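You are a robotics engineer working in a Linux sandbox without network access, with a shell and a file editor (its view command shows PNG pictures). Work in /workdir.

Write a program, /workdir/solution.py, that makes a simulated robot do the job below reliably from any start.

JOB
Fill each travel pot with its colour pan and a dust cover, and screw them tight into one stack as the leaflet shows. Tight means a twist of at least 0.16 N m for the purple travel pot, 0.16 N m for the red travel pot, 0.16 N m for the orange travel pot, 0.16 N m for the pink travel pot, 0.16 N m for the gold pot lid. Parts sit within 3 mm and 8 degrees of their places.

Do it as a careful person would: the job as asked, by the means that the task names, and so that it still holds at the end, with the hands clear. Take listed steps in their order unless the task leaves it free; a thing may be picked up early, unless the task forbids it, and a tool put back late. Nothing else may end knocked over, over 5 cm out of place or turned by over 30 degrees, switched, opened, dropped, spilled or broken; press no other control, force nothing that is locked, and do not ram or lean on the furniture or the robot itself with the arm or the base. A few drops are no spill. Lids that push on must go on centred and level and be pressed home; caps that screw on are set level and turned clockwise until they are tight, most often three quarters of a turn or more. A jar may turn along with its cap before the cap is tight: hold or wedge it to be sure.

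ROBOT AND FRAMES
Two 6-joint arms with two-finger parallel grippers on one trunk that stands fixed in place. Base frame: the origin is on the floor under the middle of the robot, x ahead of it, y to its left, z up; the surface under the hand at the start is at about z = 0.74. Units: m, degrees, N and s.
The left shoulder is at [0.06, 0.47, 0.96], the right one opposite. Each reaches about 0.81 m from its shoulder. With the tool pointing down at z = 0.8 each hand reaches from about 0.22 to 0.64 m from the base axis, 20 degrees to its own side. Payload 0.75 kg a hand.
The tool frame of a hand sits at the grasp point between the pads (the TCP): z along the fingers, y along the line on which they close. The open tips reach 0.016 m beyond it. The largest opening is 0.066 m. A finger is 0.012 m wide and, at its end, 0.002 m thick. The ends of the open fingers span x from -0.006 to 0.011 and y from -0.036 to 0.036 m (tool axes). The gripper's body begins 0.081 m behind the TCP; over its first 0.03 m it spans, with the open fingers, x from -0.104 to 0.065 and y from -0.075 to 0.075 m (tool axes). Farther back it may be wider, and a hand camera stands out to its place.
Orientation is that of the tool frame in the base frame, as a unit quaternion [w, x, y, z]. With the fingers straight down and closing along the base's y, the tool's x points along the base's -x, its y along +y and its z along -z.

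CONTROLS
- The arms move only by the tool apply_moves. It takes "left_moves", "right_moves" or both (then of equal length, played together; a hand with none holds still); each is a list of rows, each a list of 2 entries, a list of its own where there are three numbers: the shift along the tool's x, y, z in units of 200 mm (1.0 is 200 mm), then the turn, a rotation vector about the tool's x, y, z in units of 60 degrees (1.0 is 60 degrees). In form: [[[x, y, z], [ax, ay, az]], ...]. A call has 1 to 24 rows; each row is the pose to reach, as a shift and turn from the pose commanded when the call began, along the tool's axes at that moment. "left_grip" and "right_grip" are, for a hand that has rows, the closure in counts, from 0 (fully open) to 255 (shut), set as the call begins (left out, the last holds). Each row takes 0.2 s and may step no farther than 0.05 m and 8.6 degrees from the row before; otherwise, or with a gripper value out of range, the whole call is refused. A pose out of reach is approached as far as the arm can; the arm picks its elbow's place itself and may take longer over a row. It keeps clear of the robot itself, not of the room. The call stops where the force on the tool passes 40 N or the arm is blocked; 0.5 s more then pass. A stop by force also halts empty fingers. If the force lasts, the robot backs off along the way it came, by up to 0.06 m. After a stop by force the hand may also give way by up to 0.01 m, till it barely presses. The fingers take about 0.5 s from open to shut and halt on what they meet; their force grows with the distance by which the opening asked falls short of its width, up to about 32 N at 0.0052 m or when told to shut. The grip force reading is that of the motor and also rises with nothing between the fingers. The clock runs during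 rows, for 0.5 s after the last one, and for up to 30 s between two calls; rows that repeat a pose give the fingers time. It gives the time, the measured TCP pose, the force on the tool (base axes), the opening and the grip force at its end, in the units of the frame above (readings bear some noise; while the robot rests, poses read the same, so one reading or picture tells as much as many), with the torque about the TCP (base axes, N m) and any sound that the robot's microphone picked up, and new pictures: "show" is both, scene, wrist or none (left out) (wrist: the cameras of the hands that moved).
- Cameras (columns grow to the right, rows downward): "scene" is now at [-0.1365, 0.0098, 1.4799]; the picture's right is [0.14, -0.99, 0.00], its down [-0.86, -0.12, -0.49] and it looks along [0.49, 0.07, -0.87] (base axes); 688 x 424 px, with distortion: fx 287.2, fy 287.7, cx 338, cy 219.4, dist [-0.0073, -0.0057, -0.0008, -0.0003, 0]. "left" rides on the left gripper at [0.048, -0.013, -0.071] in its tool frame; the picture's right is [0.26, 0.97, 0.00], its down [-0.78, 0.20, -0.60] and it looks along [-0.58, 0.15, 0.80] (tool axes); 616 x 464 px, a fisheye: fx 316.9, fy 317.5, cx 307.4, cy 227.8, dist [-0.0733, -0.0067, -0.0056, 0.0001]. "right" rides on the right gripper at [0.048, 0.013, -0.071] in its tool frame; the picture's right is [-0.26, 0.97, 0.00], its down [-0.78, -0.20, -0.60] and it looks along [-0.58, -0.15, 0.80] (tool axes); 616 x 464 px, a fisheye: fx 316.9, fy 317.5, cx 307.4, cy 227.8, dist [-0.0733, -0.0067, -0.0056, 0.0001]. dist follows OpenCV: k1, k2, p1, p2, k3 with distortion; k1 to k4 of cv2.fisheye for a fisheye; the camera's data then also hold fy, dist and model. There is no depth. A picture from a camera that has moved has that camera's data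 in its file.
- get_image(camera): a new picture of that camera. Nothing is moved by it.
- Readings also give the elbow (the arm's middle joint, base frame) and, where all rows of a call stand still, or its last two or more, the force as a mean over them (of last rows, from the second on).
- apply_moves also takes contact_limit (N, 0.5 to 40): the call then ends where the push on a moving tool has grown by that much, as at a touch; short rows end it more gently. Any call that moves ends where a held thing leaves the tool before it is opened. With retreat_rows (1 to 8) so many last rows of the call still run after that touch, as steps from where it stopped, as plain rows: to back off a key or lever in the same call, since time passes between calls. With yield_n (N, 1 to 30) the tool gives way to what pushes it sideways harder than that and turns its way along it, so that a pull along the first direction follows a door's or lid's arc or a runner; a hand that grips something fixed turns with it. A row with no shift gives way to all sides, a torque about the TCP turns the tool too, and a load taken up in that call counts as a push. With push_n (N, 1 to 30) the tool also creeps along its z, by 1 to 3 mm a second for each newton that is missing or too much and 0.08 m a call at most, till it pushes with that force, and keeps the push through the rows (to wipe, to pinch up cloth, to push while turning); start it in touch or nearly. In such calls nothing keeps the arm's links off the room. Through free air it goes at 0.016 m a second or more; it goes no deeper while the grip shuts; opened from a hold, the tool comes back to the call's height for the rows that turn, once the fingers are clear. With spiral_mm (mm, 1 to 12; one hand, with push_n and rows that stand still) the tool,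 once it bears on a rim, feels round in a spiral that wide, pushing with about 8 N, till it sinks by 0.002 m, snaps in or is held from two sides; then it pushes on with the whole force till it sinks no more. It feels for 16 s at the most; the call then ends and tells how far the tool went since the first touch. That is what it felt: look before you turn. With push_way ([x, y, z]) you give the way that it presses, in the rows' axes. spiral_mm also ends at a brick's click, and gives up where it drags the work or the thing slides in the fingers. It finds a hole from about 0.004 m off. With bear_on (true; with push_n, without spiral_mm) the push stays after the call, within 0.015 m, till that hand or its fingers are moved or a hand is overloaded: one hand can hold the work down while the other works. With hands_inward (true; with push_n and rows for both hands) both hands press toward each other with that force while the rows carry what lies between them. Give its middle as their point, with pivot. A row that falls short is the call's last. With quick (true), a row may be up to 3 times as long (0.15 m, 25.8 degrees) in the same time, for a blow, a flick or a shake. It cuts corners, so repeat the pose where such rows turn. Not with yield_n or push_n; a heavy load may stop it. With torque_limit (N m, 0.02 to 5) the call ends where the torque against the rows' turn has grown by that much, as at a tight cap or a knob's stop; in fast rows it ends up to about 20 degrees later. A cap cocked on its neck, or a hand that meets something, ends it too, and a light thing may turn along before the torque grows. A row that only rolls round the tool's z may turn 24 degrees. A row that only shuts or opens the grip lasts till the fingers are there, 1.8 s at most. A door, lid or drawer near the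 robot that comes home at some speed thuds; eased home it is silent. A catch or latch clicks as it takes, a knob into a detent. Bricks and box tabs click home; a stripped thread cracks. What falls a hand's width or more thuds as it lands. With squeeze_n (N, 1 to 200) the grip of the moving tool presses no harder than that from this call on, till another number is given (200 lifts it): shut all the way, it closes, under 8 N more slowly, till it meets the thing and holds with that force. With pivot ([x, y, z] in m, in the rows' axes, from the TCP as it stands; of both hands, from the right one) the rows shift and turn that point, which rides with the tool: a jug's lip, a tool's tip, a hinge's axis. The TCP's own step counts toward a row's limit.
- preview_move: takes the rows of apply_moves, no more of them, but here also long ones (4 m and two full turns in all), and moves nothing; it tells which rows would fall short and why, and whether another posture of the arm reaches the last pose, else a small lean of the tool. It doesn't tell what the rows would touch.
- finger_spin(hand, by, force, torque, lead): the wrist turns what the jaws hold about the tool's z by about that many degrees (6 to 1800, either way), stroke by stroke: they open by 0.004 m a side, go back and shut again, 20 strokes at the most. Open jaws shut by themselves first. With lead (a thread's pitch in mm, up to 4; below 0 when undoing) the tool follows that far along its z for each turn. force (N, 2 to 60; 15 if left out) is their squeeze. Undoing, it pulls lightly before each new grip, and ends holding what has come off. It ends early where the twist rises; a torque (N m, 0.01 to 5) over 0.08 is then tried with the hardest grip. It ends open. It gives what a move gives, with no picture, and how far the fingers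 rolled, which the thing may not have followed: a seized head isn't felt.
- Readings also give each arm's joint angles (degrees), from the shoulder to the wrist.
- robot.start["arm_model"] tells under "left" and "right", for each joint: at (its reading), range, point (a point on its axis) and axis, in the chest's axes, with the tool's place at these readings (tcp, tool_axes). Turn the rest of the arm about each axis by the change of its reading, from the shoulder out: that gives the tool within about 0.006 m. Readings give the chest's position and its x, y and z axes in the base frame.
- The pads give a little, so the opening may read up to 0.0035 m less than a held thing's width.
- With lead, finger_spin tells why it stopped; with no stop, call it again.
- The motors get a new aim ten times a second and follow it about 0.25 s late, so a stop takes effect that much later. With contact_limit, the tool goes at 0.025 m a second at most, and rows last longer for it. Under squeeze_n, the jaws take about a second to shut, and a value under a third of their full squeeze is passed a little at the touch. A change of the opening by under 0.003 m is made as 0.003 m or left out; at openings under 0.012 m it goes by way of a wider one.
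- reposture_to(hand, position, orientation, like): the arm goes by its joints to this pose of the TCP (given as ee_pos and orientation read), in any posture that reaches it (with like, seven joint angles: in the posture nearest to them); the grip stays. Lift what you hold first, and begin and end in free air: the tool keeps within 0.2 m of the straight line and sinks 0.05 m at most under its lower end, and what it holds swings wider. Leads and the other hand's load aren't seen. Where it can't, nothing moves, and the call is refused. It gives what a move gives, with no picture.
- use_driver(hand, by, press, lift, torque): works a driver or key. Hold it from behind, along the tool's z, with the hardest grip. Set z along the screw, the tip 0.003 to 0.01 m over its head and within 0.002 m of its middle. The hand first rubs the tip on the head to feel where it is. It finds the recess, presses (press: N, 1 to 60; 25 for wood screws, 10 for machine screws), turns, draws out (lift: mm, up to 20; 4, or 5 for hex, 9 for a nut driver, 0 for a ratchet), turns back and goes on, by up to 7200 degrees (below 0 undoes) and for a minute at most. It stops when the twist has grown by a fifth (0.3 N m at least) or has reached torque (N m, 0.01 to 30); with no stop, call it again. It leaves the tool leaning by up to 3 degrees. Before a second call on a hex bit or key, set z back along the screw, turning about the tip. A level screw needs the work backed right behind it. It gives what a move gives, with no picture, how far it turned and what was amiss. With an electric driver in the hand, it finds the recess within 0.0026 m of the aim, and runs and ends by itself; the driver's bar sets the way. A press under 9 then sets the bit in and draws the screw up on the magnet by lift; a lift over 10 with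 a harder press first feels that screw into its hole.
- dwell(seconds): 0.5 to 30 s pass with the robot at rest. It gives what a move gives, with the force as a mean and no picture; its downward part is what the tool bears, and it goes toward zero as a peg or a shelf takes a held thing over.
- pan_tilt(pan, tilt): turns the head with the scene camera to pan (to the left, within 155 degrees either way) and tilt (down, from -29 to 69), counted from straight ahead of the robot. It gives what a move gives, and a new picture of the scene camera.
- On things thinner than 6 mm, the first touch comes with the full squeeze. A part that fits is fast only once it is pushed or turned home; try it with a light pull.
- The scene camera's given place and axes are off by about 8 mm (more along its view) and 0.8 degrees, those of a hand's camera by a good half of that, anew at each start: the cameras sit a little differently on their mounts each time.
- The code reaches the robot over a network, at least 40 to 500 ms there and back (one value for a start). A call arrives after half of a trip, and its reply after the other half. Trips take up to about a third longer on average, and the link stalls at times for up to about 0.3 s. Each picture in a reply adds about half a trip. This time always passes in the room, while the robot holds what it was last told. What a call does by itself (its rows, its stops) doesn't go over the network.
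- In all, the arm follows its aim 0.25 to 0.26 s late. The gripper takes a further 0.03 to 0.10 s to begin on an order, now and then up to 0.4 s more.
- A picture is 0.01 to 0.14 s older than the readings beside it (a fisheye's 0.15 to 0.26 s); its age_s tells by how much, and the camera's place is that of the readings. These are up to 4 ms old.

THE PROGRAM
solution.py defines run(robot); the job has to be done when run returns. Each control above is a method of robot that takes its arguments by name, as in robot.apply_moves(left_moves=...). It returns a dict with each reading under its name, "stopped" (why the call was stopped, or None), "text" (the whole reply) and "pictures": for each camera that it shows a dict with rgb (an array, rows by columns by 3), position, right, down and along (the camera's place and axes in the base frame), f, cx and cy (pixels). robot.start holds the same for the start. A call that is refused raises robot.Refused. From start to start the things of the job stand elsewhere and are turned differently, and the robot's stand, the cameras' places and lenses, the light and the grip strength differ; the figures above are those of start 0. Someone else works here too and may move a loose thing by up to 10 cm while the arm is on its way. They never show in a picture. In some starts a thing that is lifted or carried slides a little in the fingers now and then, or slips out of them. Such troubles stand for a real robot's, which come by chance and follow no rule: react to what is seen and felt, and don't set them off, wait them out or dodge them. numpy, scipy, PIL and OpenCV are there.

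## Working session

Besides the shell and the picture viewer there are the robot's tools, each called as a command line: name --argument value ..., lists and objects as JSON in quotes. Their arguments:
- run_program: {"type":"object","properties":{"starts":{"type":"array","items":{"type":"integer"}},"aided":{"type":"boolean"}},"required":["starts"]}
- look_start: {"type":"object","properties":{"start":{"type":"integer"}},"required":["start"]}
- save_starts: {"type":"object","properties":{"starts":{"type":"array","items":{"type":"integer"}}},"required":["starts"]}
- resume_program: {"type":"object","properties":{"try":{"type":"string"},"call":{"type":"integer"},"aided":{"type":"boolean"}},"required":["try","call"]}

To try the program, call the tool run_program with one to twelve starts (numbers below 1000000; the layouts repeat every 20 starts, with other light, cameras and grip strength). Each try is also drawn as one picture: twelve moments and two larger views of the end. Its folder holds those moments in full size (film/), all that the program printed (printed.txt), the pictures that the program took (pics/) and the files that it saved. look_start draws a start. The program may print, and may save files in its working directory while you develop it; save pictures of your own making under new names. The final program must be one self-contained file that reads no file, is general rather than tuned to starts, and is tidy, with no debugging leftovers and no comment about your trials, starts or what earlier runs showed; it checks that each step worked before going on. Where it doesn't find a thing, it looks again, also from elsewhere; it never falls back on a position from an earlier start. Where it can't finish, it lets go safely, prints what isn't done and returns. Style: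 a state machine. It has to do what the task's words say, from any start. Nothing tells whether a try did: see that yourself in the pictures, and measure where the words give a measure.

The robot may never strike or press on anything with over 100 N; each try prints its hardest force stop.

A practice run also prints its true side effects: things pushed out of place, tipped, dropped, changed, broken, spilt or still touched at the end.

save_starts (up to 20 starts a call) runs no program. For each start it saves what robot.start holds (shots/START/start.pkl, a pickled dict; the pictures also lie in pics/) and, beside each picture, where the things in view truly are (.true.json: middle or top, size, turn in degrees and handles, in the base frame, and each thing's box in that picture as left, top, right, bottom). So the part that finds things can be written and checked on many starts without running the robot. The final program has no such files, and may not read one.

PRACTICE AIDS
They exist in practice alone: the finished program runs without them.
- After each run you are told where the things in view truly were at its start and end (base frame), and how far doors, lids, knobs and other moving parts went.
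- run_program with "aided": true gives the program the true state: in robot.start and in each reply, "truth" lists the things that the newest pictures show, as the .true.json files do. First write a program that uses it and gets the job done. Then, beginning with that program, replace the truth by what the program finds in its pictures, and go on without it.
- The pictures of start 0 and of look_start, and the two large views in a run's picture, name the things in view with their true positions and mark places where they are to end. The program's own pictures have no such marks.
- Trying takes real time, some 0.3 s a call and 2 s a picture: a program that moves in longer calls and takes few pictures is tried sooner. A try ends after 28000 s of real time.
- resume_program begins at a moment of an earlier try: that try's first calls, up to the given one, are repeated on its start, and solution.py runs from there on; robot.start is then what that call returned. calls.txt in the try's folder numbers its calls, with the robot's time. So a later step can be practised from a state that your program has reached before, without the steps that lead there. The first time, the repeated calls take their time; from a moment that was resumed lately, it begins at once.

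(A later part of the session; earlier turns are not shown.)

run_program --starts '[308243,834897,464,465,468,469]' --aided true

```text
start 308243: the program ran to its end; ended at 971 s after 489 calls; force stops 0; side effects: none; picture: runs/048_start308243/film.png
truly, at the start (base frame, m): black balm pot middle [0.492, -0.104, 0.756], turned -143.0 degrees; purple colour pan middle [0.606, -0.156, 0.745], turned 73.0 degrees; dust cover middle [0.58, -0.335, 0.745], turned -105.0 degrees; red colour pan middle [0.506, -0.354, 0.745], turned -25.0 degrees; dust cover middle [0.392, -0.396, 0.745], turned 26.0 degrees; orange colour pan middle [0.505, -0.204, 0.745], turned -151.0 degrees; dust cover middle [0.404, 0.02, 0.745], turned 11.0 degrees; pink colour pan middle [0.317, -0.165, 0.745], turned -23.0 degrees; dust cover middle [0.482, -0.286, 0.745], turned 149.0 degrees; purple travel pot middle [0.397, -0.133, 0.756], turned 12.0 degrees; red travel pot middle [0.588, -0.021, 0.756], turned 122.0 degrees; orange travel pot middle [0.376, 0.09, 0.756], turned -80.0 degrees; pink travel pot middle [0.336, -0.019, 0.756], turned -1.0 degrees; gold pot lid middle [0.553, 0.062, 0.746], turned 9.0 degrees; micellar water bottle middle [0.378, -0.47, 0.791], turned -90.0 degrees; cotton pad jar middle [0.528, -0.465, 0.773], turned -90.0 degrees
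truly, at the end (base frame, m): black balm pot middle [0.466, -0.086, 0.756], turned -60.0 degrees; purple travel pot middle [0.466, -0.086, 0.781], turned 60.0 degrees; red travel pot middle [0.466, -0.086, 0.806], turned -103.0 degrees; orange travel pot middle [0.466, -0.086, 0.831], turned 67.0 degrees; pink travel pot middle [0.466, -0.086, 0.857], turned 161.0 degrees; gold pot lid middle [0.466, -0.086, 0.872], turned -148.0 degrees; micellar water bottle middle [0.378, -0.47, 0.791], turned -90.0 degrees; white bottle cap middle [0.448, -0.47, 0.749], turned -90.0 degrees; cotton pad jar middle [0.528, -0.465, 0.773], turned -90.0 degrees; pink lip cream middle [0.513, 0.505, 0.773], turned -98.0 degrees; toss basket middle [0.558, 0.385, 0.768], turned -90.0 degrees; purple lip cream middle [0.513, 0.57, 0.773], turned -88.0 degrees; brown lip cream middle [0.588, 0.505, 0.789], turned -83.0 degrees; bamboo caddy middle [0.478, -0.625, 0.756], turned -90.0 degrees; orange lip cream middle [0.588, 0.57, 0.789], turned -93.0 degrees
Trouble after 8 of 13 steps: stopped in row 12 (right hand): the held thing left the tool; the commanded pose is now the measured one
The stack is filled and tight.
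done 13 calls 489 views 77 real 1877

start 834897: the program ran to its end; ended at 1207 s after 623 calls; force stops 0; side effects: none; picture: runs/048_start834897/film.png
truly, at the start (base frame, m): black balm pot middle [0.559, -0.176, 0.756], turned 106.0 degrees; purple colour pan middle [0.514, -0.345, 0.745], turned -56.0 degrees; dust cover middle [0.437, 0.053, 0.745], turned 162.0 degrees; red colour pan middle [0.333, -0.224, 0.745], turned -83.0 degrees; dust cover middle [0.399, -0.346, 0.745], turned -116.0 degrees; orange colour pan middle [0.342, -0.122, 0.745], turned -60.0 degrees; dust cover middle [0.551, -0.273, 0.745], turned 27.0 degrees; pink colour pan middle [0.482, -0.156, 0.745], turned -51.0 degrees; dust cover middle [0.429, -0.23, 0.745], turned -124.0 degrees; purple travel pot middle [0.514, -0.026, 0.756], turned -158.0 degrees; red travel pot middle [0.356, 0.098, 0.756], turned 115.0 degrees; orange travel pot middle [0.457, 0.137, 0.756], turned 34.0 degrees; pink travel pot middle [0.412, -0.106, 0.756], turned 5.0 degrees; gold pot lid middle [0.581, 0.066, 0.746], turned 166.0 degrees; micellar water bottle middle [0.378, -0.47, 0.791], turned -90.0 degrees; white bottle cap middle [0.448, -0.47, 0.749], turned -90.0 degrees
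truly, at the end (base frame, m): black balm pot middle [0.358, -0.017, 0.756], turned 16.0 degrees; purple travel pot middle [0.358, -0.017, 0.781], turned 69.0 degrees; red travel pot middle [0.358, -0.017, 0.806], turned 163.0 degrees; orange travel pot middle [0.358, -0.017, 0.831], turned -45.0 degrees; pink travel pot middle [0.358, -0.017, 0.857], turned -88.0 degrees; gold pot lid middle [0.358, -0.017, 0.872], turned 125.0 degrees; micellar water bottle middle [0.378, -0.47, 0.791], turned -90.0 degrees; white bottle cap middle [0.448, -0.47, 0.749], turned -90.0 degrees; cotton pad jar middle [0.528, -0.465, 0.773], turned -90.0 degrees; pink lip cream middle [0.513, 0.505, 0.773], turned -98.0 degrees; toss basket middle [0.558, 0.385, 0.768], turned -90.0 degrees; purple lip cream middle [0.513, 0.57, 0.773], turned -88.0 degrees; brown lip cream middle [0.588, 0.505, 0.789], turned -83.0 degrees; bamboo caddy middle [0.478, -0.625, 0.756], turned -90.0 degrees; orange lip cream middle [0.588, 0.57, 0.789], turned -93.0 degrees
Trouble after 0 of 13 steps: stopped in row 15 (right hand): the held thing left the tool; the commanded pose is now the measured one
Trouble after 10 of 13 steps: no proper hold
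The stack is filled and tight.
done 13 calls 623 views 102 real 2452

start 464: the program ran to its end; ended at 1077 s after 527 calls; force stops 0; side effects: none; picture: runs/048_start464/film.png
truly, at the start (base frame, m): black balm pot middle [0.491, -0.159, 0.756], turned 6.0 degrees; purple colour pan middle [0.356, -0.276, 0.745], turned 111.0 degrees; dust cover middle [0.471, -0.064, 0.745], turned -139.0 degrees; red colour pan middle [0.342, 0.077, 0.745], turned 115.0 degrees; dust cover middle [0.371, -0.071, 0.745], turned 166.0 degrees; orange colour pan middle [0.401, 0.166, 0.745], turned 105.0 degrees; dust cover middle [0.561, -0.126, 0.745], turned 149.0 degrees; pink colour pan middle [0.304, -0.15, 0.745], turned -99.0 degrees; dust cover middle [0.376, -0.175, 0.745], turned 67.0 degrees; purple travel pot middle [0.319, 0.189, 0.756], turned 2.0 degrees; red travel pot middle [0.471, 0.088, 0.756], turned -134.0 degrees; orange travel pot middle [0.579, 0.012, 0.756], turned 72.0 degrees; pink travel pot middle [0.583, 0.133, 0.756], turned 144.0 degrees; gold pot lid middle [0.504, 0.183, 0.746], turned -8.0 degrees; micellar water bottle middle [0.328, -0.37, 0.791], turned -90.0 degrees; toss basket middle [0.508, 0.485, 0.768], turned -90.0 degrees
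truly, at the end (base frame, m): black balm pot middle [0.372, -0.048, 0.756], turned 63.0 degrees; purple travel pot middle [0.372, -0.048, 0.781], turned -53.0 degrees; red travel pot middle [0.372, -0.048, 0.806], turned -78.0 degrees; orange travel pot middle [0.372, -0.048, 0.831], turned -96.0 degrees; pink travel pot middle [0.372, -0.048, 0.857], turned -101.0 degrees; gold pot lid middle [0.372, -0.048, 0.872], turned 128.0 degrees; micellar water bottle middle [0.328, -0.37, 0.791], turned -90.0 degrees; white bottle cap middle [0.398, -0.37, 0.749], turned -90.0 degrees; cotton pad jar middle [0.478, -0.365, 0.773], turned -90.0 degrees; bamboo caddy middle [0.428, -0.525, 0.756], turned -90.0 degrees; toss basket middle [0.508, 0.485, 0.768], turned -90.0 degrees; bamboo jar lid middle [0.568, -0.36, 0.747], turned -90.0 degrees; purple lip cream middle [0.463, 0.67, 0.773], turned -88.0 degrees; face brush middle [0.623, -0.46, 0.787], turned -90.0 degrees
Trouble after 6 of 13 steps: the orange pot is not where it was
The stack is filled and tight.
done 13 calls 527 views 89 real 2197

start 465: the program ran to its end; ended at 1288 s after 543 calls; force stops 0; side effects: none; picture: runs/048_start465/film.png
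truly, at the start (base frame, m): black balm pot middle [0.514, -0.066, 0.756], turned 19.0 degrees; purple colour pan middle [0.609, -0.292, 0.745], turned -166.0 degrees; dust cover middle [0.357, -0.004, 0.745], turned 12.0 degrees; red colour pan middle [0.406, -0.253, 0.745], turned 143.0 degrees; dust cover middle [0.498, -0.287, 0.745], turned 130.0 degrees; orange colour pan middle [0.327, -0.347, 0.745], turned -113.0 degrees; dust cover middle [0.628, -0.136, 0.745], turned 68.0 degrees; pink colour pan middle [0.487, -0.215, 0.745], turned -109.0 degrees; dust cover middle [0.338, -0.098, 0.745], turned -47.0 degrees; purple travel pot middle [0.332, 0.064, 0.756], turned -98.0 degrees; red travel pot middle [0.53, 0.096, 0.756], turned -75.0 degrees; orange travel pot middle [0.415, -0.166, 0.756], turned -21.0 degrees; pink travel pot middle [0.573, 0.02, 0.756], turned 2.0 degrees; gold pot lid middle [0.433, 0.062, 0.746], turned 93.0 degrees; micellar water bottle middle [0.378, -0.47, 0.791], turned -90.0 degrees; cotton pad jar middle [0.528, -0.465, 0.773], turned -90.0 degrees
truly, at the end (base frame, m): black balm pot middle [0.443, -0.088, 0.756], turned 152.0 degrees; purple travel pot middle [0.443, -0.088, 0.781], turned -17.0 degrees; red travel pot middle [0.443, -0.088, 0.806], turned -22.0 degrees; orange travel pot middle [0.443, -0.088, 0.831], turned -173.0 degrees; pink travel pot middle [0.443, -0.088, 0.857], turned 179.0 degrees; gold pot lid middle [0.443, -0.088, 0.872], turned -71.0 degrees; micellar water bottle middle [0.378, -0.47, 0.791], turned -90.0 degrees; white bottle cap middle [0.448, -0.47, 0.749], turned -90.0 degrees; pink lip cream middle [0.513, 0.505, 0.773], turned -98.0 degrees; cotton pad jar middle [0.528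, -0.465, 0.773], turned -90.0 degrees; toss basket middle [0.558, 0.385, 0.768], turned -90.0 degrees; purple lip cream middle [0.513, 0.57, 0.773], turned -88.0 degrees; brown lip cream middle [0.588, 0.505, 0.789], turned -83.0 degrees; bamboo caddy middle [0.478, -0.625, 0.756], turned -90.0 degrees; orange lip cream middle [0.588, 0.57, 0.789], turned -93.0 degrees
Trouble after 3 of 13 steps: the red pot is not where it was
Trouble after 3 of 13 steps: the red pot is not where it was
The stack is filled and tight.
done 13 calls 543 views 94 real 2388

start 468: the program ran to its end; ended at 956 s after 473 calls; force stops 0; side effects: none; picture: runs/048_start468/film.png
truly, at the start (base frame, m): black balm pot middle [0.41, -0.053, 0.756], turned 32.0 degrees; purple colour pan middle [0.423, -0.148, 0.745], turned 53.0 degrees; dust cover middle [0.547, -0.154, 0.745], turned 95.0 degrees; red colour pan middle [0.289, -0.237, 0.745], turned 3.0 degrees; dust cover middle [0.451, -0.262, 0.745], turned -98.0 degrees; orange colour pan middle [0.307, -0.036, 0.745], turned -106.0 degrees; dust cover middle [0.379, -0.283, 0.745], turned 93.0 degrees; pink colour pan middle [0.486, -0.073, 0.745], turned 67.0 degrees; dust cover middle [0.411, 0.044, 0.745], turned 12.0 degrees; purple travel pot middle [0.285, -0.123, 0.756], turned 97.0 degrees; red travel pot middle [0.576, 0.11, 0.756], turned 10.0 degrees; orange travel pot middle [0.453, 0.149, 0.756], turned -143.0 degrees; pink travel pot middle [0.573, -0.042, 0.756], turned -89.0 degrees; gold pot lid middle [0.3, 0.084, 0.746], turned 117.0 degrees; cotton pad jar middle [0.478, -0.365, 0.773], turned -90.0 degrees; micellar water bottle middle [0.328, -0.37, 0.791], turned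 -90.0 degrees
truly, at the end (base frame, m): black balm pot middle [0.398, -0.137, 0.756], turned -77.0 degrees; purple travel pot middle [0.398, -0.137, 0.781], turned -46.0 degrees; red travel pot middle [0.398, -0.137, 0.806], turned -120.0 degrees; orange travel pot middle [0.398, -0.137, 0.831], turned 59.0 degrees; pink travel pot middle [0.398, -0.137, 0.857], turned -125.0 degrees; gold pot lid middle [0.398, -0.137, 0.872], turned 40.0 degrees; micellar water bottle middle [0.328, -0.37, 0.791], turned -90.0 degrees; white bottle cap middle [0.398, -0.37, 0.749], turned -90.0 degrees; cotton pad jar middle [0.478, -0.365, 0.773], turned -90.0 degrees; bamboo caddy middle [0.428, -0.525, 0.756], turned -90.0 degrees; toss basket middle [0.508, 0.485, 0.768], turned -90.0 degrees; pink lip cream middle [0.463, 0.605, 0.773], turned -98.0 degrees; bamboo jar lid middle [0.568, -0.36, 0.747], turned -90.0 degrees; purple lip cream middle [0.463, 0.67, 0.773], turned -88.0 degrees; face brush middle [0.623, -0.46, 0.787], turned -90.0 degrees
Trouble after 0 of 13 steps: stopped in row 10 (right hand): the held thing left the tool; the commanded pose is now the measured one
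The stack is filled and tight.
done 13 calls 473 views 78 real 1914

start 469: the program ran to its end; ended at 1141 s after 542 calls; force stops 0; side effects: none; picture: runs/048_start469/film.png
truly, at the start (base frame, m): black balm pot middle [0.5, 0.074, 0.756], turned 18.0 degrees; purple colour pan middle [0.728, -0.324, 0.745], turned 169.0 degrees; dust cover middle [0.641, -0.14, 0.745], turned -56.0 degrees; red colour pan middle [0.399, -0.202, 0.745], turned 164.0 degrees; dust cover middle [0.416, -0.033, 0.745], turned -137.0 degrees; orange colour pan middle [0.663, -0.278, 0.745], turned -22.0 degrees; dust cover middle [0.594, -0.035, 0.745], turned -179.0 degrees; pink colour pan middle [0.531, -0.282, 0.745], turned -162.0 degrees; dust cover middle [0.644, 0.075, 0.745], turned 165.0 degrees; purple travel pot middle [0.532, 0.182, 0.756], turned 133.0 degrees; red travel pot middle [0.562, -0.114, 0.756], turned 146.0 degrees; orange travel pot middle [0.466, -0.12, 0.756], turned 111.0 degrees; pink travel pot middle [0.403, 0.074, 0.756], turned -153.0 degrees; gold pot lid middle [0.375, -0.107, 0.746], turned 86.0 degrees; bamboo caddy middle [0.528, -0.575, 0.756], turned -90.0 degrees; micellar water bottle middle [0.428, -0.42, 0.791], turned -90.0 degrees
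truly, at the end (base frame, m): black balm pot middle [0.389, -0.162, 0.756], turned -46.0 degrees; purple travel pot middle [0.389, -0.162, 0.781], turned -5.0 degrees; red travel pot middle [0.389, -0.162, 0.806], turned 43.0 degrees; orange travel pot middle [0.389, -0.162, 0.831], turned -32.0 degrees; pink travel pot middle [0.389, -0.162, 0.857], turned 90.0 degrees; gold pot lid middle [0.389, -0.162, 0.872], turned 6.0 degrees; micellar water bottle middle [0.428, -0.42, 0.791], turned -90.0 degrees; white bottle cap middle [0.498, -0.42, 0.749], turned -90.0 degrees; cotton pad jar middle [0.578, -0.415, 0.773], turned -90.0 degrees; pink lip cream middle [0.563, 0.555, 0.773], turned -98.0 degrees; toss basket middle [0.608, 0.435, 0.768], turned -90.0 degrees; bamboo caddy middle [0.528, -0.575, 0.756], turned -90.0 degrees
The stack is filled and tight.
done 13 calls 542 views 85 real 2280
```

```bash
cd /workdir; python3 dev/sum.py 048 'TROUBLE|NOTE [a-z]|TRY_THREAD|!' | cut -c1-220; python3 dev/sum.py 048_start308243 'INSPECT|SET_ON'| cut -c1-150;  python3 dev/sum.py 048_start834897 | cut -c1-200 | grep -A14 -B4 "no proper hold"; python3 dev/sum.py 048_start465 | cut -c1-300 | grep -A6 -B1 "not where"
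```

```text
== runs/048_start308243/trace.txt
FILL8 !stopped in row 12 (right hand): the held thing left the tool; the commanded pose is now the measured one TROUBLE stopped in row 12 (right hand): the held thing left the tool; the commanded pose is now the measured
REVIEW8 top0.97(-0.5,-0.8,-0.3) NOTE find_filling failed NOTE find_stray failed
== runs/048_start464/trace.txt
PICK6 right orange pot TROUBLE the orange pot is not where it was
REVIEW6 NOTE find_top failed top0.92(-0.5,0.4,-1.5)
TRY_THREAD12 NOTE find_top failed
== runs/048_start465/trace.txt
PICK3 left red pot TROUBLE the red pot is not where it was
REVIEW3 NOTE find_top failed top0.88(-0.6,-0.3,0.7)
PICK3 left red pot TROUBLE the red pot is not where it was
REVIEW3 NOTE find_top failed top0.94(1.0,0.4,0.7)
== runs/048_start468/trace.txt
TAKEN0 right !stopped in row 10 (right hand): the held thing left the tool; the commanded pose is now the measured one TROUBLE stopped in row 10 (right hand): the held thing left the tool; the commanded pose is now the m
== runs/048_start469/trace.txt
== runs/048_start834897/trace.txt
TRY_THREAD0 NOTE find_top failed
SET_DOWN0 !stopped in row 15 (right hand): the held thing left the tool; the commanded pose is now the measured one TROUBLE stopped in row 15 (right hand): the held thing left the tool; the commanded pose is now the meas
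REVIEW0 NOTE find_top failed NOTE find_top failed
TRY_THREAD0 NOTE find_top failed
TRY_THREAD3 NOTE find_top failed
PICK10 right pink pan part1.00(-0.2,1.5,-0.4) TROUBLE no proper hold
REVIEW10 top0.93(-0.2,-1.5,-4.2) NOTE find_filling failed NOTE find_stray failed
== runs/048_start308243/trace.txt
SET_ON0 held0.97 d(-0.2,0.1) a(0.3,-0.2) top1.00(2.4,-0.5,-0.0)
INSPECT0 top0.79(5.9,-0.8,-0.3)
INSPECT1 top0.94(0.7,1.0,-1.5) fill1.00(0.9,0.0,9.9)
INSPECT2 top0.90(2.3,1.0,0.0) fill0.90(-0.5,-0.6,20.6)
SET_ON3 held0.96 d(0.5,-0.3) a(0.4,-0.1) top0.86(-1.6,-1.2,-0.4)
INSPECT3 top1.00(-0.1,1.0,2.1)
INSPECT4 top1.00(-0.2,-0.2,-0.6) fill1.00(-0.2,-1.0,10.9)
INSPECT5 top1.00(-0.3,-0.5,0.2) fill1.00(-0.6,-0.5,21.1)
SET_ON6 held0.98 d(0.1,-0.3) a(0.2,-0.3) top0.77(-0.5,0.1,-0.4)
INSPECT6 top0.97(1.6,0.5,-0.2)
INSPECT7 top1.00(0.3,0.4,0.9) fill0.87(1.0,1.1,11.6)
INSPECT8 top0.80(1.1,1.4,1.2) fill1.00(0.6,-0.0,21.9)
SET_ON9 held0.95 d(-2.4,-0.5) a(0.5,-0.3) top0.90(-1.2,-1.2,-0.8)
INSPECT9 top0.77(-0.2,2.2,-1.9)
INSPECT10 top0.89(-0.4,-0.2,-0.1) fill0.88(-0.3,-0.7,11.9)
INSPECT11 top0.89(0.5,-0.1,-2.4) fill1.00(0.4,-0.1,19.9)
SET_ON12 held0.98 d(-1.3,-0.0) a(2.9,-1.0) top0.96(-1.0,-0.6,-0.9)
INSPECT12 top0.93(5.8,-3.8,-1.7)
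TIGHTEN9
WIND_BACK9 | 0.6 0.6 0.7 0.4 0.2 0.2 0.7 0.5 0.7 0.6 0.5 0.7 0.5 1.6 2.0 2.5 2.8 5.0
SET_DOWN9
INSPECT9 top0.73(-3.8,-2.8,-2.0)
PICK10 right pink pan part1.00(-0.2,1.5,-0.4) TROUBLE no proper hold
RECOVER10
FREE10 right
REVIEW10 top0.93(-0.2,-1.5,-4.2) NOTE find_filling failed NOTE find_stray failed
SEARCH10 NOTE [('cover', [434, 47]), ('lid', [578, 59]), ('pink pan', [452, -76]), ('black pot', [356, -21])]
PICK10 right pink pan part1.00(0.3,2.8,0.3)
FILL10 held0.84 d(1.3,-0.3) a(-0.4,0.5) top0.92(-0.3,2.0,0.3)
INSPECT10 top0.86(-0.1,-0.9,-5.2) fill1.00(0.5,0.9,9.3)
STAGE11 cover
PICK11 left cover part1.00(0.6,-1.3,0.4)
TAKEN11 left held0.92 d(-1.8,1.2) a(3.0,0.3)
PUT11 left held0.86 d(-0.1,-0.1) a(0.3,-0.1)
PICK11 right cover part1.00(0.7,0.9,0.3)
FILL11 held0.90 d(-0.1,1.1) a(0.5,-0.1) top0.98(-0.2,-0.2,-2.8)
INSPECT11 top0.98(0.8,0.5,-4.9) fill0.95(-0.3,-0.2,19.6)
STAGE3 red pot
PICK3 left red pot TROUBLE the red pot is not where it was
RECOVER3
FREE3 left
REVIEW3 NOTE find_top failed top0.88(-0.6,-0.3,0.7)
SEARCH3 NOTE [('cover', [359, -1]), ('cover', [631, -131]), ('pink pan', [490, -212]), ('lid', [435, 65]), ('orange pot', [417, -162]), ('red pot', [628, 89]), ('cover', [501, -282]), ('red pan', [408, -249]), ('orange pan', [329, -343]), ('pink pot', [339, -160]), ('black pot', [448, -88])]
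STAGE3 red pot
PICK3 left red pot TROUBLE the red pot is not where it was
RECOVER3
FREE3 left
REVIEW3 NOTE find_top failed top0.94(1.0,0.4,0.7)
SEARCH3 NOTE [('cover', [359, 0]), ('cover', [631, -131]), ('pink pan', [490, -211]), ('orange pot', [417, -162]), ('lid', [434, 65]), ('red pan', [408, -249]), ('red pot', [628, 89]), ('cover', [501, -282]), ('orange pan', [330, -343]), ('pink pot', [339, -160]), ('black pot', [449, -87])]
STAGE3 red pot
PICK3 left red pot part0.99(0.0,0.5,1.1)
```

```bash
cd /workdir; grep -n "SET_DOWN 0" -B6 -A50 runs/048_start834897/trace.txt | head -90 | grep -v miss | cut -c1-210; grep -n "no proper hold" -B16 -A6 runs/048_start834897/trace.txt | cut -c1-200
```

```text
253-  #111 215.1 r st [367.17 -30.85 878.49  22.55  -0.27] w 48.5 F [-5.7, -8.2, -0.3] M [0.3, -0.38, 0.33]  
254-     roll 5 lag 2.43
255-  #112 216.2 r st [366.46 -30.66 878.53  20.06  -0.34] w 48.5 F [-3.2, -7.6, -0.6] M [0.23, -0.2, 0.8]  
256-     roll 5 lag 4.93
257-  #113 217.2 r st [367.33 -30.26 878.5   20.34  -0.1 ] w 48.5 F [-4.7, -5.8, -0.1] M [0.2, -0.39, 0.04]  
258-     roll -5 lag 0.29
259:SET_DOWN 0  real 401
260-  #114 218.1 l st [364.09 -26.47 840.85  -0.    90.35] w 65.5 F [-0.1, -0.4, 2.3] M [0.15, 0.07, -0.06]  
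261-  #115 221.8 l st [447.04 164.44 945.47  -0.09  89.6 ] w 65.5 F [1.7, -1.8, 0.8] M [0.14, 0.05, -0.09] ['stopped in row 15 (right hand): the held thing left the tool; the commanded pose is now the measured 
262-TROUBLE stopped in row 15 (right hand): the held thing left the tool; the commanded pose is now the measured one
263-RECOVER 0  real 410
264-  #116 222.6 r st [367.57 -29.26 879.43  19.99   0.13] w 0.0 F [-0.3, -0.1, -1.2] M [0.06, 0.03, 0.01]  
265-  #117 223.3 l st [447.   164.48 945.38  -0.1   89.59] w 65.5 F [2.1, -1.0, 0.4] M [0.14, 0.07, -0.05]  
266-  #118 224.7 l st [448.16 162.23 949.7   -0.09  90.54] w 65.5 F [0.0, 1.5, -1.4] M [0.17, 0.18, -0.06]  
268-FREE 0 right real 413
269-  #119 225.6 r st [367.41 -29.45 879.35  19.99   0.1 ] w 8.0 F [3.9, 6.4, 0.5] M [-0.12, 0.13, -0.02]  
270-  #120 227.4 r st [366.98 -29.71 909.55  19.97  -0.7 ] w 8.0 F [6.0, 8.4, 0.5] M [-0.18, 0.2, -0.01]  
272-  #121 228.2 r st [367.34 -29.15 909.53  19.97  -0.51] w 8.0 F [7.6, 10.1, 1.3] M [-0.19, 0.17, 0.0]  
273-REVIEW 0  real 417
274-  #122 231.8 l st [ 248.93  399.31 1015.75    0.03   -0.51] w 65.5 F [1.0, -1.2, -4.8] M [-0.13, -0.18, -0.01]  
275-  #123 234.0 r st [377.29  -3.2  847.5   14.88   0.05] w 65.5 F [-7.6, -9.8, -1.9] M [0.16, -0.2, 0.02]  
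277-   view 23 right black pot [361 -13 756] t0 y-94 | purple pot [361 -13 781] t0 y-41
278-NOTE find_top failed
279-NOTE find_top failed
280-SEARCH 0  real 423
281-  #124 238.9 r st [ 249.19 -400.24 1018.8    -0.16   -0.18] w 65.5 F [-1.8, -0.2, -1.3] M [-0.02, 0.23, -0.03]  
283-  #125 241.7 l st [326.37 220.45 948.58  22.38  -0.05] w 65.5 F [-2.2, 2.3, -2.7] M [-0.2, -0.13, -0.01]  
285-   view 24 left black pot [361 -13 756] t0 y-94 | purple pot [361 -13 781] t0 y-41
286-  #126 244.1 l st [452.45 240.86 950.86   8.81  -0.07] w 65.5 F [0.6, 0.4, -0.2] M [0.08, 0.01, 0.0]  
288-   view 25 left black pot [361 -13 756] t0 y-94 | purple pot [361 -13 781] t0 y-41
289-  #127 246.5 l st [569.26 202.29 941.87   3.63  15.12] w 65.5 F [-5.5, 2.2, -1.6] M [0.02, -0.13, -0.02]  
291-   view 26 left black pot [361 -13 756] t0 y-94 | purple pot [361 -13 781] t0 y-41
292-  #128 250.5 l st [470.85  17.15 930.58 -41.27  22.01] w 65.5 F [4.4, -3.7, 0.2] M [-0.07, 0.06, -0.02]  
294-   view 27 left black pot [361 -13 756] t0 y-94 | purple pot [361 -13 781] t0 y-41
295-  #129 254.0 l st [391.52  23.06 919.96  33.52   9.  ] w 65.5 F [-7.1, 11.8, -1.8] M [-0.25, -0.01, -0.04]  
296-  #130 257.1 l st [341.79  28.55 911.15  78.81  -0.07] w 65.5 F [-2.5, 5.8, -2.4] M [-0.22, -0.11, 0.0]  
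298-   view 28 left black pot [361 -13 756] t0 y-94 | purple pot [361 -13 781] t0 y-41
299-  #131 261.6 l st [ 250.69  399.78 1020.39   -0.24    0.18] w 65.5 F [-0.2, 0.5, -3.0] M [-0.14, -0.22, 0.0]  
301-  #132 264.4 r st [ 329.46 -218.48  949.02  -22.03   -0.14] w 65.5 F [0.9, 0.9, -1.9] M [0.13, -0.2, 0.04]  
303-   view 29 right black pot [361 -13 756] t0 y-94 | purple pot [361 -13 781] t0 y-41
304-  #133 266.8 r st [ 449.57 -241.46  949.9    -8.9    -0.12] w 65.5 F [-0.8, 0.0, -1.2] M [0.07, 0.09, 0.0]  
306-   view 30 right black pot [361 -13 756] t0 y-94 | purple pot [361 -13 781] t0 y-41
307-  #134 269.2 r st [ 570.04 -199.    936.16   -3.93   15.  ] w 65.5 F [12.5, 7.2, 1.0] M [-0.19, 0.18, -0.01]  
309-   view 31 right black pot [361 -13 756] t0 y-94 | purple pot [361 -13 781] t0 y-41
--
366-     roll -0 lag -0.09
367-  #159 331.3 r st [360.68 -16.47 881.81 149.58   0.  ] w 48.5 F [3.3, 5.8, -0.1] M [0.07, 0.22, -0.1]  
368-  #160 332.3 r st [360.44 -16.58 881.87 149.28   0.06] w 48.5 F [2.4, 1.6, -0.2] M [0.24, -0.04, 0.67]  
369-     roll 5 lag 4.42
370-  #161 333.2 r st [360.46 -16.58 881.94 149.37   0.06] w 48.5 F [-1.1, -2.2, 0.1] M [-0.01, -0.22, -0.01]  
371-     roll -4 lag 0.09
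372:SET_DOWN 0  real 593
373-  #162 334.2 l st [358.66 -12.84 842.38   0.06  90.11] w 65.8 F [1.5, -1.6, -4.6] M [-0.16, -0.11, -0.05]  
374-  #163 338.3 l st [437.98 172.18 952.34  -0.11  90.35] w 65.8 F [-3.0, 1.5, -1.2] M [-0.19, -0.14, 0.04]  
376-  #164 340.6 r st [359.52 -16.53 789.61 149.32  -0.14] w 48.5 F [0.4, 1.6, 0.4] M [-0.18, 0.13, 0.0]  
378-  #165 341.5 r st [359.97 -15.87 789.2  149.23  -0.39] w 64.6 F [4.7, 7.5, -1.1] M [0.01, 0.06, 0.0]  
379-  #166 343.3 r st [361.59 -14.53 825.86 149.33  -0.55] w 64.6 F [4.4, 8.2, -0.9] M [-0.17, 0.14, 0.0]  
381-INSPECT 0  real 616
382-  #167 346.9 l st [ 251.51  399.12 1017.87   -0.04   -0.03] w 65.8 F [1.8, -0.9, -3.9] M [-0.14, -0.19, 0.0]  
383-  #168 348.9 r st [331.19 -30.68 841.97 149.78  -0.28] w 64.6 F [-0.2, 0.4, -2.2] M [0.24, -0.05, -0.03]  
385-   view 36 right black pot [362 -13 756] t0 y-95 | purple pot [362 -13 781] t0 y-42
386-   find_top: support 0.91 [359.84 -16.49 763.6 ] moved [ 1.84  1.11 -1.65]
387-FETCH 1  real 627
388-PICK 1 right purple pan real 627
389-  #169 354.1 r st [ 428.82 -207.93  825.55   67.41    0.22] w 64.6 F [8.9, 7.3, -4.3] M [-0.15, 0.21, 0.0]  
390-  #170 359.1 r st [ 507.29 -349.53  810.07   -0.14    0.02] w 64.6 F [2.2, 1.3, -0.8] M [-0.01, 0.27, -0.03]  
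392-   view 37 right black pot [362 -13 756] t0 y-95 | purple pot [362 -13 781] t0 y-42
393-   find_part: support 1.00 [ 509.41 -350.5   739.66] moved [ 1.99  0.35 -0.34]
394-  #171 361.1 r st [ 511.05 -351.57  761.49    0.26    0.16] w 51.5 F [6.9, 2.3, -1.3] M [0.0, 0.27, -0.01]  
396-  #172 362.5 r st [ 510.53 -349.74  760.99    0.05    0.32] w 51.5 F [2.5, 0.2, -0.8] M [-0.05, -0.03, 0.02]  
1102-  #475 901.3 l st [ 250.69  399.06 1017.21    0.04   -0.36] w 66.0 F [1.1, 0.0, -5.0] M [-0.14, -0.2, 0.02]  
1103-  #476 903.3 r st [ 380.05  -40.9   915.14 -104.65    0.1 ] w 64.4 F [6.0, 10.3, 1.4] M [-0.18, 0.14, -0.01]  
1104-     miss [ 1.38 -0.45 -1.16  0.35  0.1 ] lag [ 0.12 -0.38  0.56  0.02 -0.38  0.29]
1105-   view 73 right orange pot [359 -17 831] t0 y-16 | cover [359 -16 842] t0 y-88 | pink pot [359 -17 857] t0 y-59
1106-   find_top: support 0.73 [356.19 -19.78 839.04] moved [-3.84 -2.84 -1.96]
1107-FETCH 10  real 1828
1108-PICK 10 right pink pan real 1828
1109-  #477 908.7 r st [ 475.53 -164.11  808.09   -0.13   -0.28] w 64.4 F [-5.0, -3.8, -1.9] M [0.22, -0.12, 0.01]  
1110-     miss [-2.67 -1.29 -0.91 -0.13 -0.28] lag [-0.07  0.25 -0.68  0.07  0.15 -0.16]
1111-   view 74 right orange pot [359 -17 831] t0 y-16 | cover [359 -16 842] t0 y-88 | pink pot [359 -17 857] t0 y-59
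1112-   find_part: support 1.00 [ 477.96 -161.36  739.58] moved [-0.23  1.46 -0.42]
1113-  #478 910.8 r st [ 478.95 -162.39  761.9     0.35   -0.02] w 52.4 F [1.0, 0.4, -1.4] M [0.08, -0.01, -0.03]  
1114-     miss [ 0.99 -1.03  1.11  0.35 -0.02] lag [ 0.09  0.07  0.09  0.17 -0.16  0.24]
1115-  #479 912.2 r st [ 478.15 -161.77  760.93    0.02    0.  ] w 52.4 F [3.0, 2.1, -1.1] M [-0.07, 0.06, -0.06]  
1116-     miss [ 0.19 -0.42  0.14  0.02  0.  ] lag [-0.03  0.03 -0.04  0.25  0.01 -0.19]
1117-  #480 913.2 r st [ 477.86 -161.28  760.95   -0.13    0.01] w 0.0 F [5.8, 4.7, -1.0] M [-0.21, 0.19, 0.06]  
1118:TROUBLE no proper hold
1119-RECOVER 10  real 1846
1120-FREE 10 right real 1846
1121-  #481 914.1 r st [ 477.91 -161.68  760.99   -0.06    0.01] w 8.0 F [6.4, 5.5, -0.8] M [-0.24, 0.19, 0.02]  
1122-  #482 915.9 r st [ 477.84 -161.71  794.73    0.09    0.02] w 8.0 F [1.0, 0.9, -2.2] M [0.18, -0.14, -0.04]  
1123-     miss [-0.07 -0.03 -1.25  0.15  0.02] lag [ 0.01 -0.08 -0.08 -0.02  0.17  0.16]
1124-  #483 916.7 r st [ 477.68 -161.84  794.86    0.09   -0.05] w 8.0 F [2.2, 1.2, -1.4] M [-0.12, 0.07, 0.01]  
```

```bash
cd /workdir; grep -n "not where it was" -B6 runs/048_start465/trace.txt | cut -c1-200; grep -n "PICK 3 left" -A8 runs/048_start465/trace.txt | tail -9 | cut -c1-200
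```

```text
333-PICK 3 left red pot real 550
334-  #135 343.0 r st [ 250.08 -401.04 1019.61    0.22   -0.08] w 65.9 F [-1.1, 0.2, -1.7] M [0.14, -0.18, -0.01]  
335-     miss [ 0.08 -1.04 -0.39  0.22 -0.08] lag [ 0.25 -0.   -0.07  0.01  0.    0.18]
336-  #136 348.1 l st [530.88 101.67 810.45  -0.12  15.1 ] w 65.7 F [1.5, -0.4, -1.0] M [0.18, 0.04, -0.07]  
337-     miss [-0.15  0.8   1.96 -0.12  0.1 ] lag [ 0.06  0.34 -0.33 -0.06  0.08  0.15]
338-   view 30 left purple pan [446 -93 781] t0 y-142 | purple pot [446 -92 781] t0 y168 | cover [446 -92 791] t0 y-51
339:TROUBLE the red pot is not where it was
--
394-PICK 3 left red pot real 682
395-  #156 422.7 r st [ 251.6  -400.41 1019.08    0.41   -0.  ] w 65.9 F [0.7, 0.6, -3.2] M [0.03, -0.29, 0.03]  
396-     miss [ 1.6  -0.41 -0.92  0.41 -0.  ] lag [ 0.15 -0.25  0.02  0.11  0.24  0.28]
397-  #157 428.4 l st [625.66  90.92 808.93   0.11  38.93] w 65.7 F [-7.4, 5.4, -0.4] M [-0.11, -0.27, -0.02]  
398-     miss [-0.38  0.3   1.98  0.11 -0.07] lag [ 0.01  0.25 -0.12 -0.03 -0.19 -0.11]
399-   view 42 left purple pan [446 -93 781] t0 y-142 | purple pot [446 -92 781] t0 y168 | cover [446 -92 791] t0 y-51
400:TROUBLE the red pot is not where it was
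455:PICK 3 left red pot real 806
456-  #177 502.9 r st [ 250.29 -399.48 1021.3    -0.19   -0.02] w 65.9 F [-1.4, -0.3, -1.0] M [-0.07, -0.03, 0.02]  
457-     miss [ 0.29  0.52  1.3  -0.19 -0.02] lag [-0.01 -0.07  0.27 -0.07 -0.21 -0.08]
458-  #178 508.6 l st [625.83  89.48 807.11  -0.05  39.02] w 65.7 F [5.5, -4.2, -1.5] M [0.13, 0.05, -0.02]  
459-     miss [-0.09 -1.21  0.16 -0.05  0.02] lag [-0.07 -0.11  0.24 -0.06 -0.12  0.11]
460-   view 54 left purple pan [446 -93 781] t0 y-142 | purple pot [446 -92 781] t0 y168 | cover [446 -92 791] t0 y-51
461-   find_part: support 0.99 [628.04  89.81 741.14] moved [0.03 0.52 1.14]
462-  #179 511.2 l st [624.97  91.21 759.75  -0.08  38.98] w 65.7 F [4.3, -3.5, -1.8] M [0.14, 0.17, 0.02]  
463-     miss [-0.98 -0.    0.23 -0.08 -0.02] lag [-0.    0.18 -0.38 -0.19  0.14  0.27]
```

```bash
cd /workdir && cat mk.sh && ./mk.sh && md5sum solution.py solution_v9.py solution_v8.py && wc -l solution.py && diff solution_v8.py solution.py
```

```text
#!/bin/sh
cd /workdir; cat src/a_*.py src/b_*.py src/c_*.py src/d_*.py "$@" > solution.py; python3 -c "import ast;ast.parse(open('solution.py').read())"; wc -l solution.py
1481 solution.py
00a631b14114bd4fe53d6b662e7179c2  solution.py
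00a631b14114bd4fe53d6b662e7179c2  solution_v9.py
70ca88b7ee38b5c834472508309a18f8  solution_v8.py
1481 solution.py
1170c1170
<         """Finds the top pot of the stack, or its lid, if it stands level at the height it should."""
---
>         """Finds the top pot of the stack, or its lid, if it stands level at about the height it should."""
1172,1176c1172,1178
<         still_open = lid and view.name_of(POT, foot - PITCH * UP) == STEPS[-4]
<         fit = not still_open and view.locate(LID if lid else SHOULDER, foot, 0.012, 0.003)
<         if fit and fit.support > 0.5 and abs(fit.place[2] - foot[2]) < 0.007 + loose / 2:
<             self.top, self.stack.place = np.r_[fit.place[:2], (fit.place[2] + foot[2]) / 2], np.r_[fit.place[:2], TABLE]
<             return fit
---
>         if lid and view.name_of(POT, foot - PITCH * UP) == STEPS[-4]:
>             return None
>         for rise, least in ((0, 0.7), (-0.003, 0.7), (0.003, 0.7), (0, 0.5)):
>             fit = view.locate(LID if lid else SHOULDER, foot + rise * UP, 0.012, 0.003)
>             if fit and fit.support > least and abs(fit.place[2] - foot[2]) < 0.007 + loose / 2:
>                 self.top, self.stack.place = np.r_[fit.place[:2], (fit.place[2] + foot[2]) / 2], np.r_[fit.place[:2], TABLE]
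>                 return fit
```

```bash
cd /workdir && cat dev/rl.py && cat dev/x6.py && ls
```

```text
exec(open('dev/off.py').read()); exec(open(__import__('os').environ.get('SRC','src')+'/d_job.py').read())
import os,zlib
_EX={}
def expose(im,key,D,hand):
    level=float(os.environ.get('LEVEL',0))
    if not level: return im
    if key not in _EX:
        ims=[cv2.imdecode(v['pic']['rgb'],1) for v in D['log'] if v['hand']==hand and v['tag']=='survey'][:5]
        a=np.float32(np.vstack([i[::4,::4].reshape(-1,3) for i in ims])); r,g,b=a.T
        m=(b>0.6*g)&(b<0.88*g)&(r>1.05*g)&(r<1.42*g); m&=g>0.6*np.percentile(g[m],90)
        rg=np.random.default_rng(zlib.crc32(key.encode()))
        _EX[key]=level*np.array([rg.uniform(1.12,1.32),1,rg.uniform(.68,.82)])/np.median(a[m],0)
    return np.uint8(np.clip(im*_EX[key]+np.random.default_rng(0).normal(0,1.5,im.shape),0,255))
def rload(run,which=None):
    path=glob.glob(f'runs/{run}log.pkl' if run.endswith('/') else f'runs/{run}*/log.pkl')[0]
    D=pickle.load(open(path,'rb')); r=Rb(); r.start=dict(D['start']); r.start['pictures']={v['hand']:v['pic'] for v in D['log'] if v['tag']=='start'}
    H={n:Hand(r,n) for n in('left','right')}; V={}
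    last={v['hand']:v['error'] for v in D['log']}
    for n,h in H.items(): h.error=last[n].copy()
    for k,v in enumerate(D['log']):
        if which is not None and not (k in which if not callable(which) else which(k,v)): continue
        h=H[v['hand']]; h.q=v['q']; h.width=v['width']; pic=dict(v['pic']); pic['rgb']=expose(cv2.imdecode(pic['rgb'],1),run+h.name,D,h.name); h.reply=dict(pictures={h.name:pic}); V[k]=View(h); V[k].log=v; V[k].tag=v['tag']; V[k].rgb=pic['rgb']
    return H,V
def overlay(v,fits,sc=1):
    im=cv2.cvtColor(v.rgb,cv2.COLOR_RGB2BGR)
    im=cv2.resize(im,None,fx=sc,fy=sc,interpolation=cv2.INTER_CUBIC)
    for f in fits:
        if f is None: continue
        T=upright(f.axis)
        P=f.shape.outline(T.T@(v.camera()[0]-f.place),int(30*sc))@T.T+f.place
        px=v.pixels(P); uv=(px+0.5)*sc-0.5
        for u,sh in zip(uv,v.shows(px)): cv2.circle(im,tuple(np.round(u*16).astype(int).tolist()),12,(0,255,0) if sh else (255,100,0),-1,cv2.LINE_AA,4)
        cv2.putText(im,'%s %.2f'%(f.name or '',f.support),tuple((uv.min(0)-[0,4]).astype(int).tolist()),0,0.45,(255,0,0),1,cv2.LINE_AA)
    return im
if __name__=='__main__' and len(sys.argv)>3 and sys.argv[1]=='show':
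    ks=list(map(int,sys.argv[3:])); H,V=rload(sys.argv[2],ks)
    sheet([overlay(V[k],V[k].detect()) for k in ks],min(3,len(ks)),'view/a.png',1,[f'{k} {V[k].tag}' for k in ks])
import sys,cv2,glob,json,numpy as np
rows=[]
for r in sorted(glob.glob(f'runs/{sys.argv[1]}*')):
    fs=sorted(glob.glob(r+'/pics/*_[lr]*.png'),key=lambda f:int(f.split('/')[-1].split('_')[0]))
    J=[json.load(open(f[:-4]+'.json')) for f in fs]
    P=np.array([j['position'] for j in J]); end=P[-1]
    T=[]
    for f,p in zip(fs,P):
        if np.hypot(*(p-end)[:2])<0.06 and f[-8:]==fs[-1][-8:]:
            im=cv2.imread(f); 
            mid=im[230:300,300:345].reshape(-1,3)
            x=300 if 'right' in f else 315
            T.append(cv2.resize(im[0:150,x-75:x+75],(62,62),interpolation=cv2.INTER_AREA))
    T=T[-29:]; T=[np.zeros_like(T[0])]*(29-len(T))+T
    row=np.hstack(T); cv2.putText(row,r[-3:],(2,14),0,0.5,(0,255,255),1); rows.append(row)
cv2.imwrite('view/b.png',np.vstack(rows))
dev
mk.sh
pics
runs
shots
solution.py
solution_v7.py
solution_v8.py
solution_v9.py
src
src_v0
src_v1
src_v2
src_v3
src_v4
src_v5
src_v6
src_v7
src_v8
src_v9
start0
view
```

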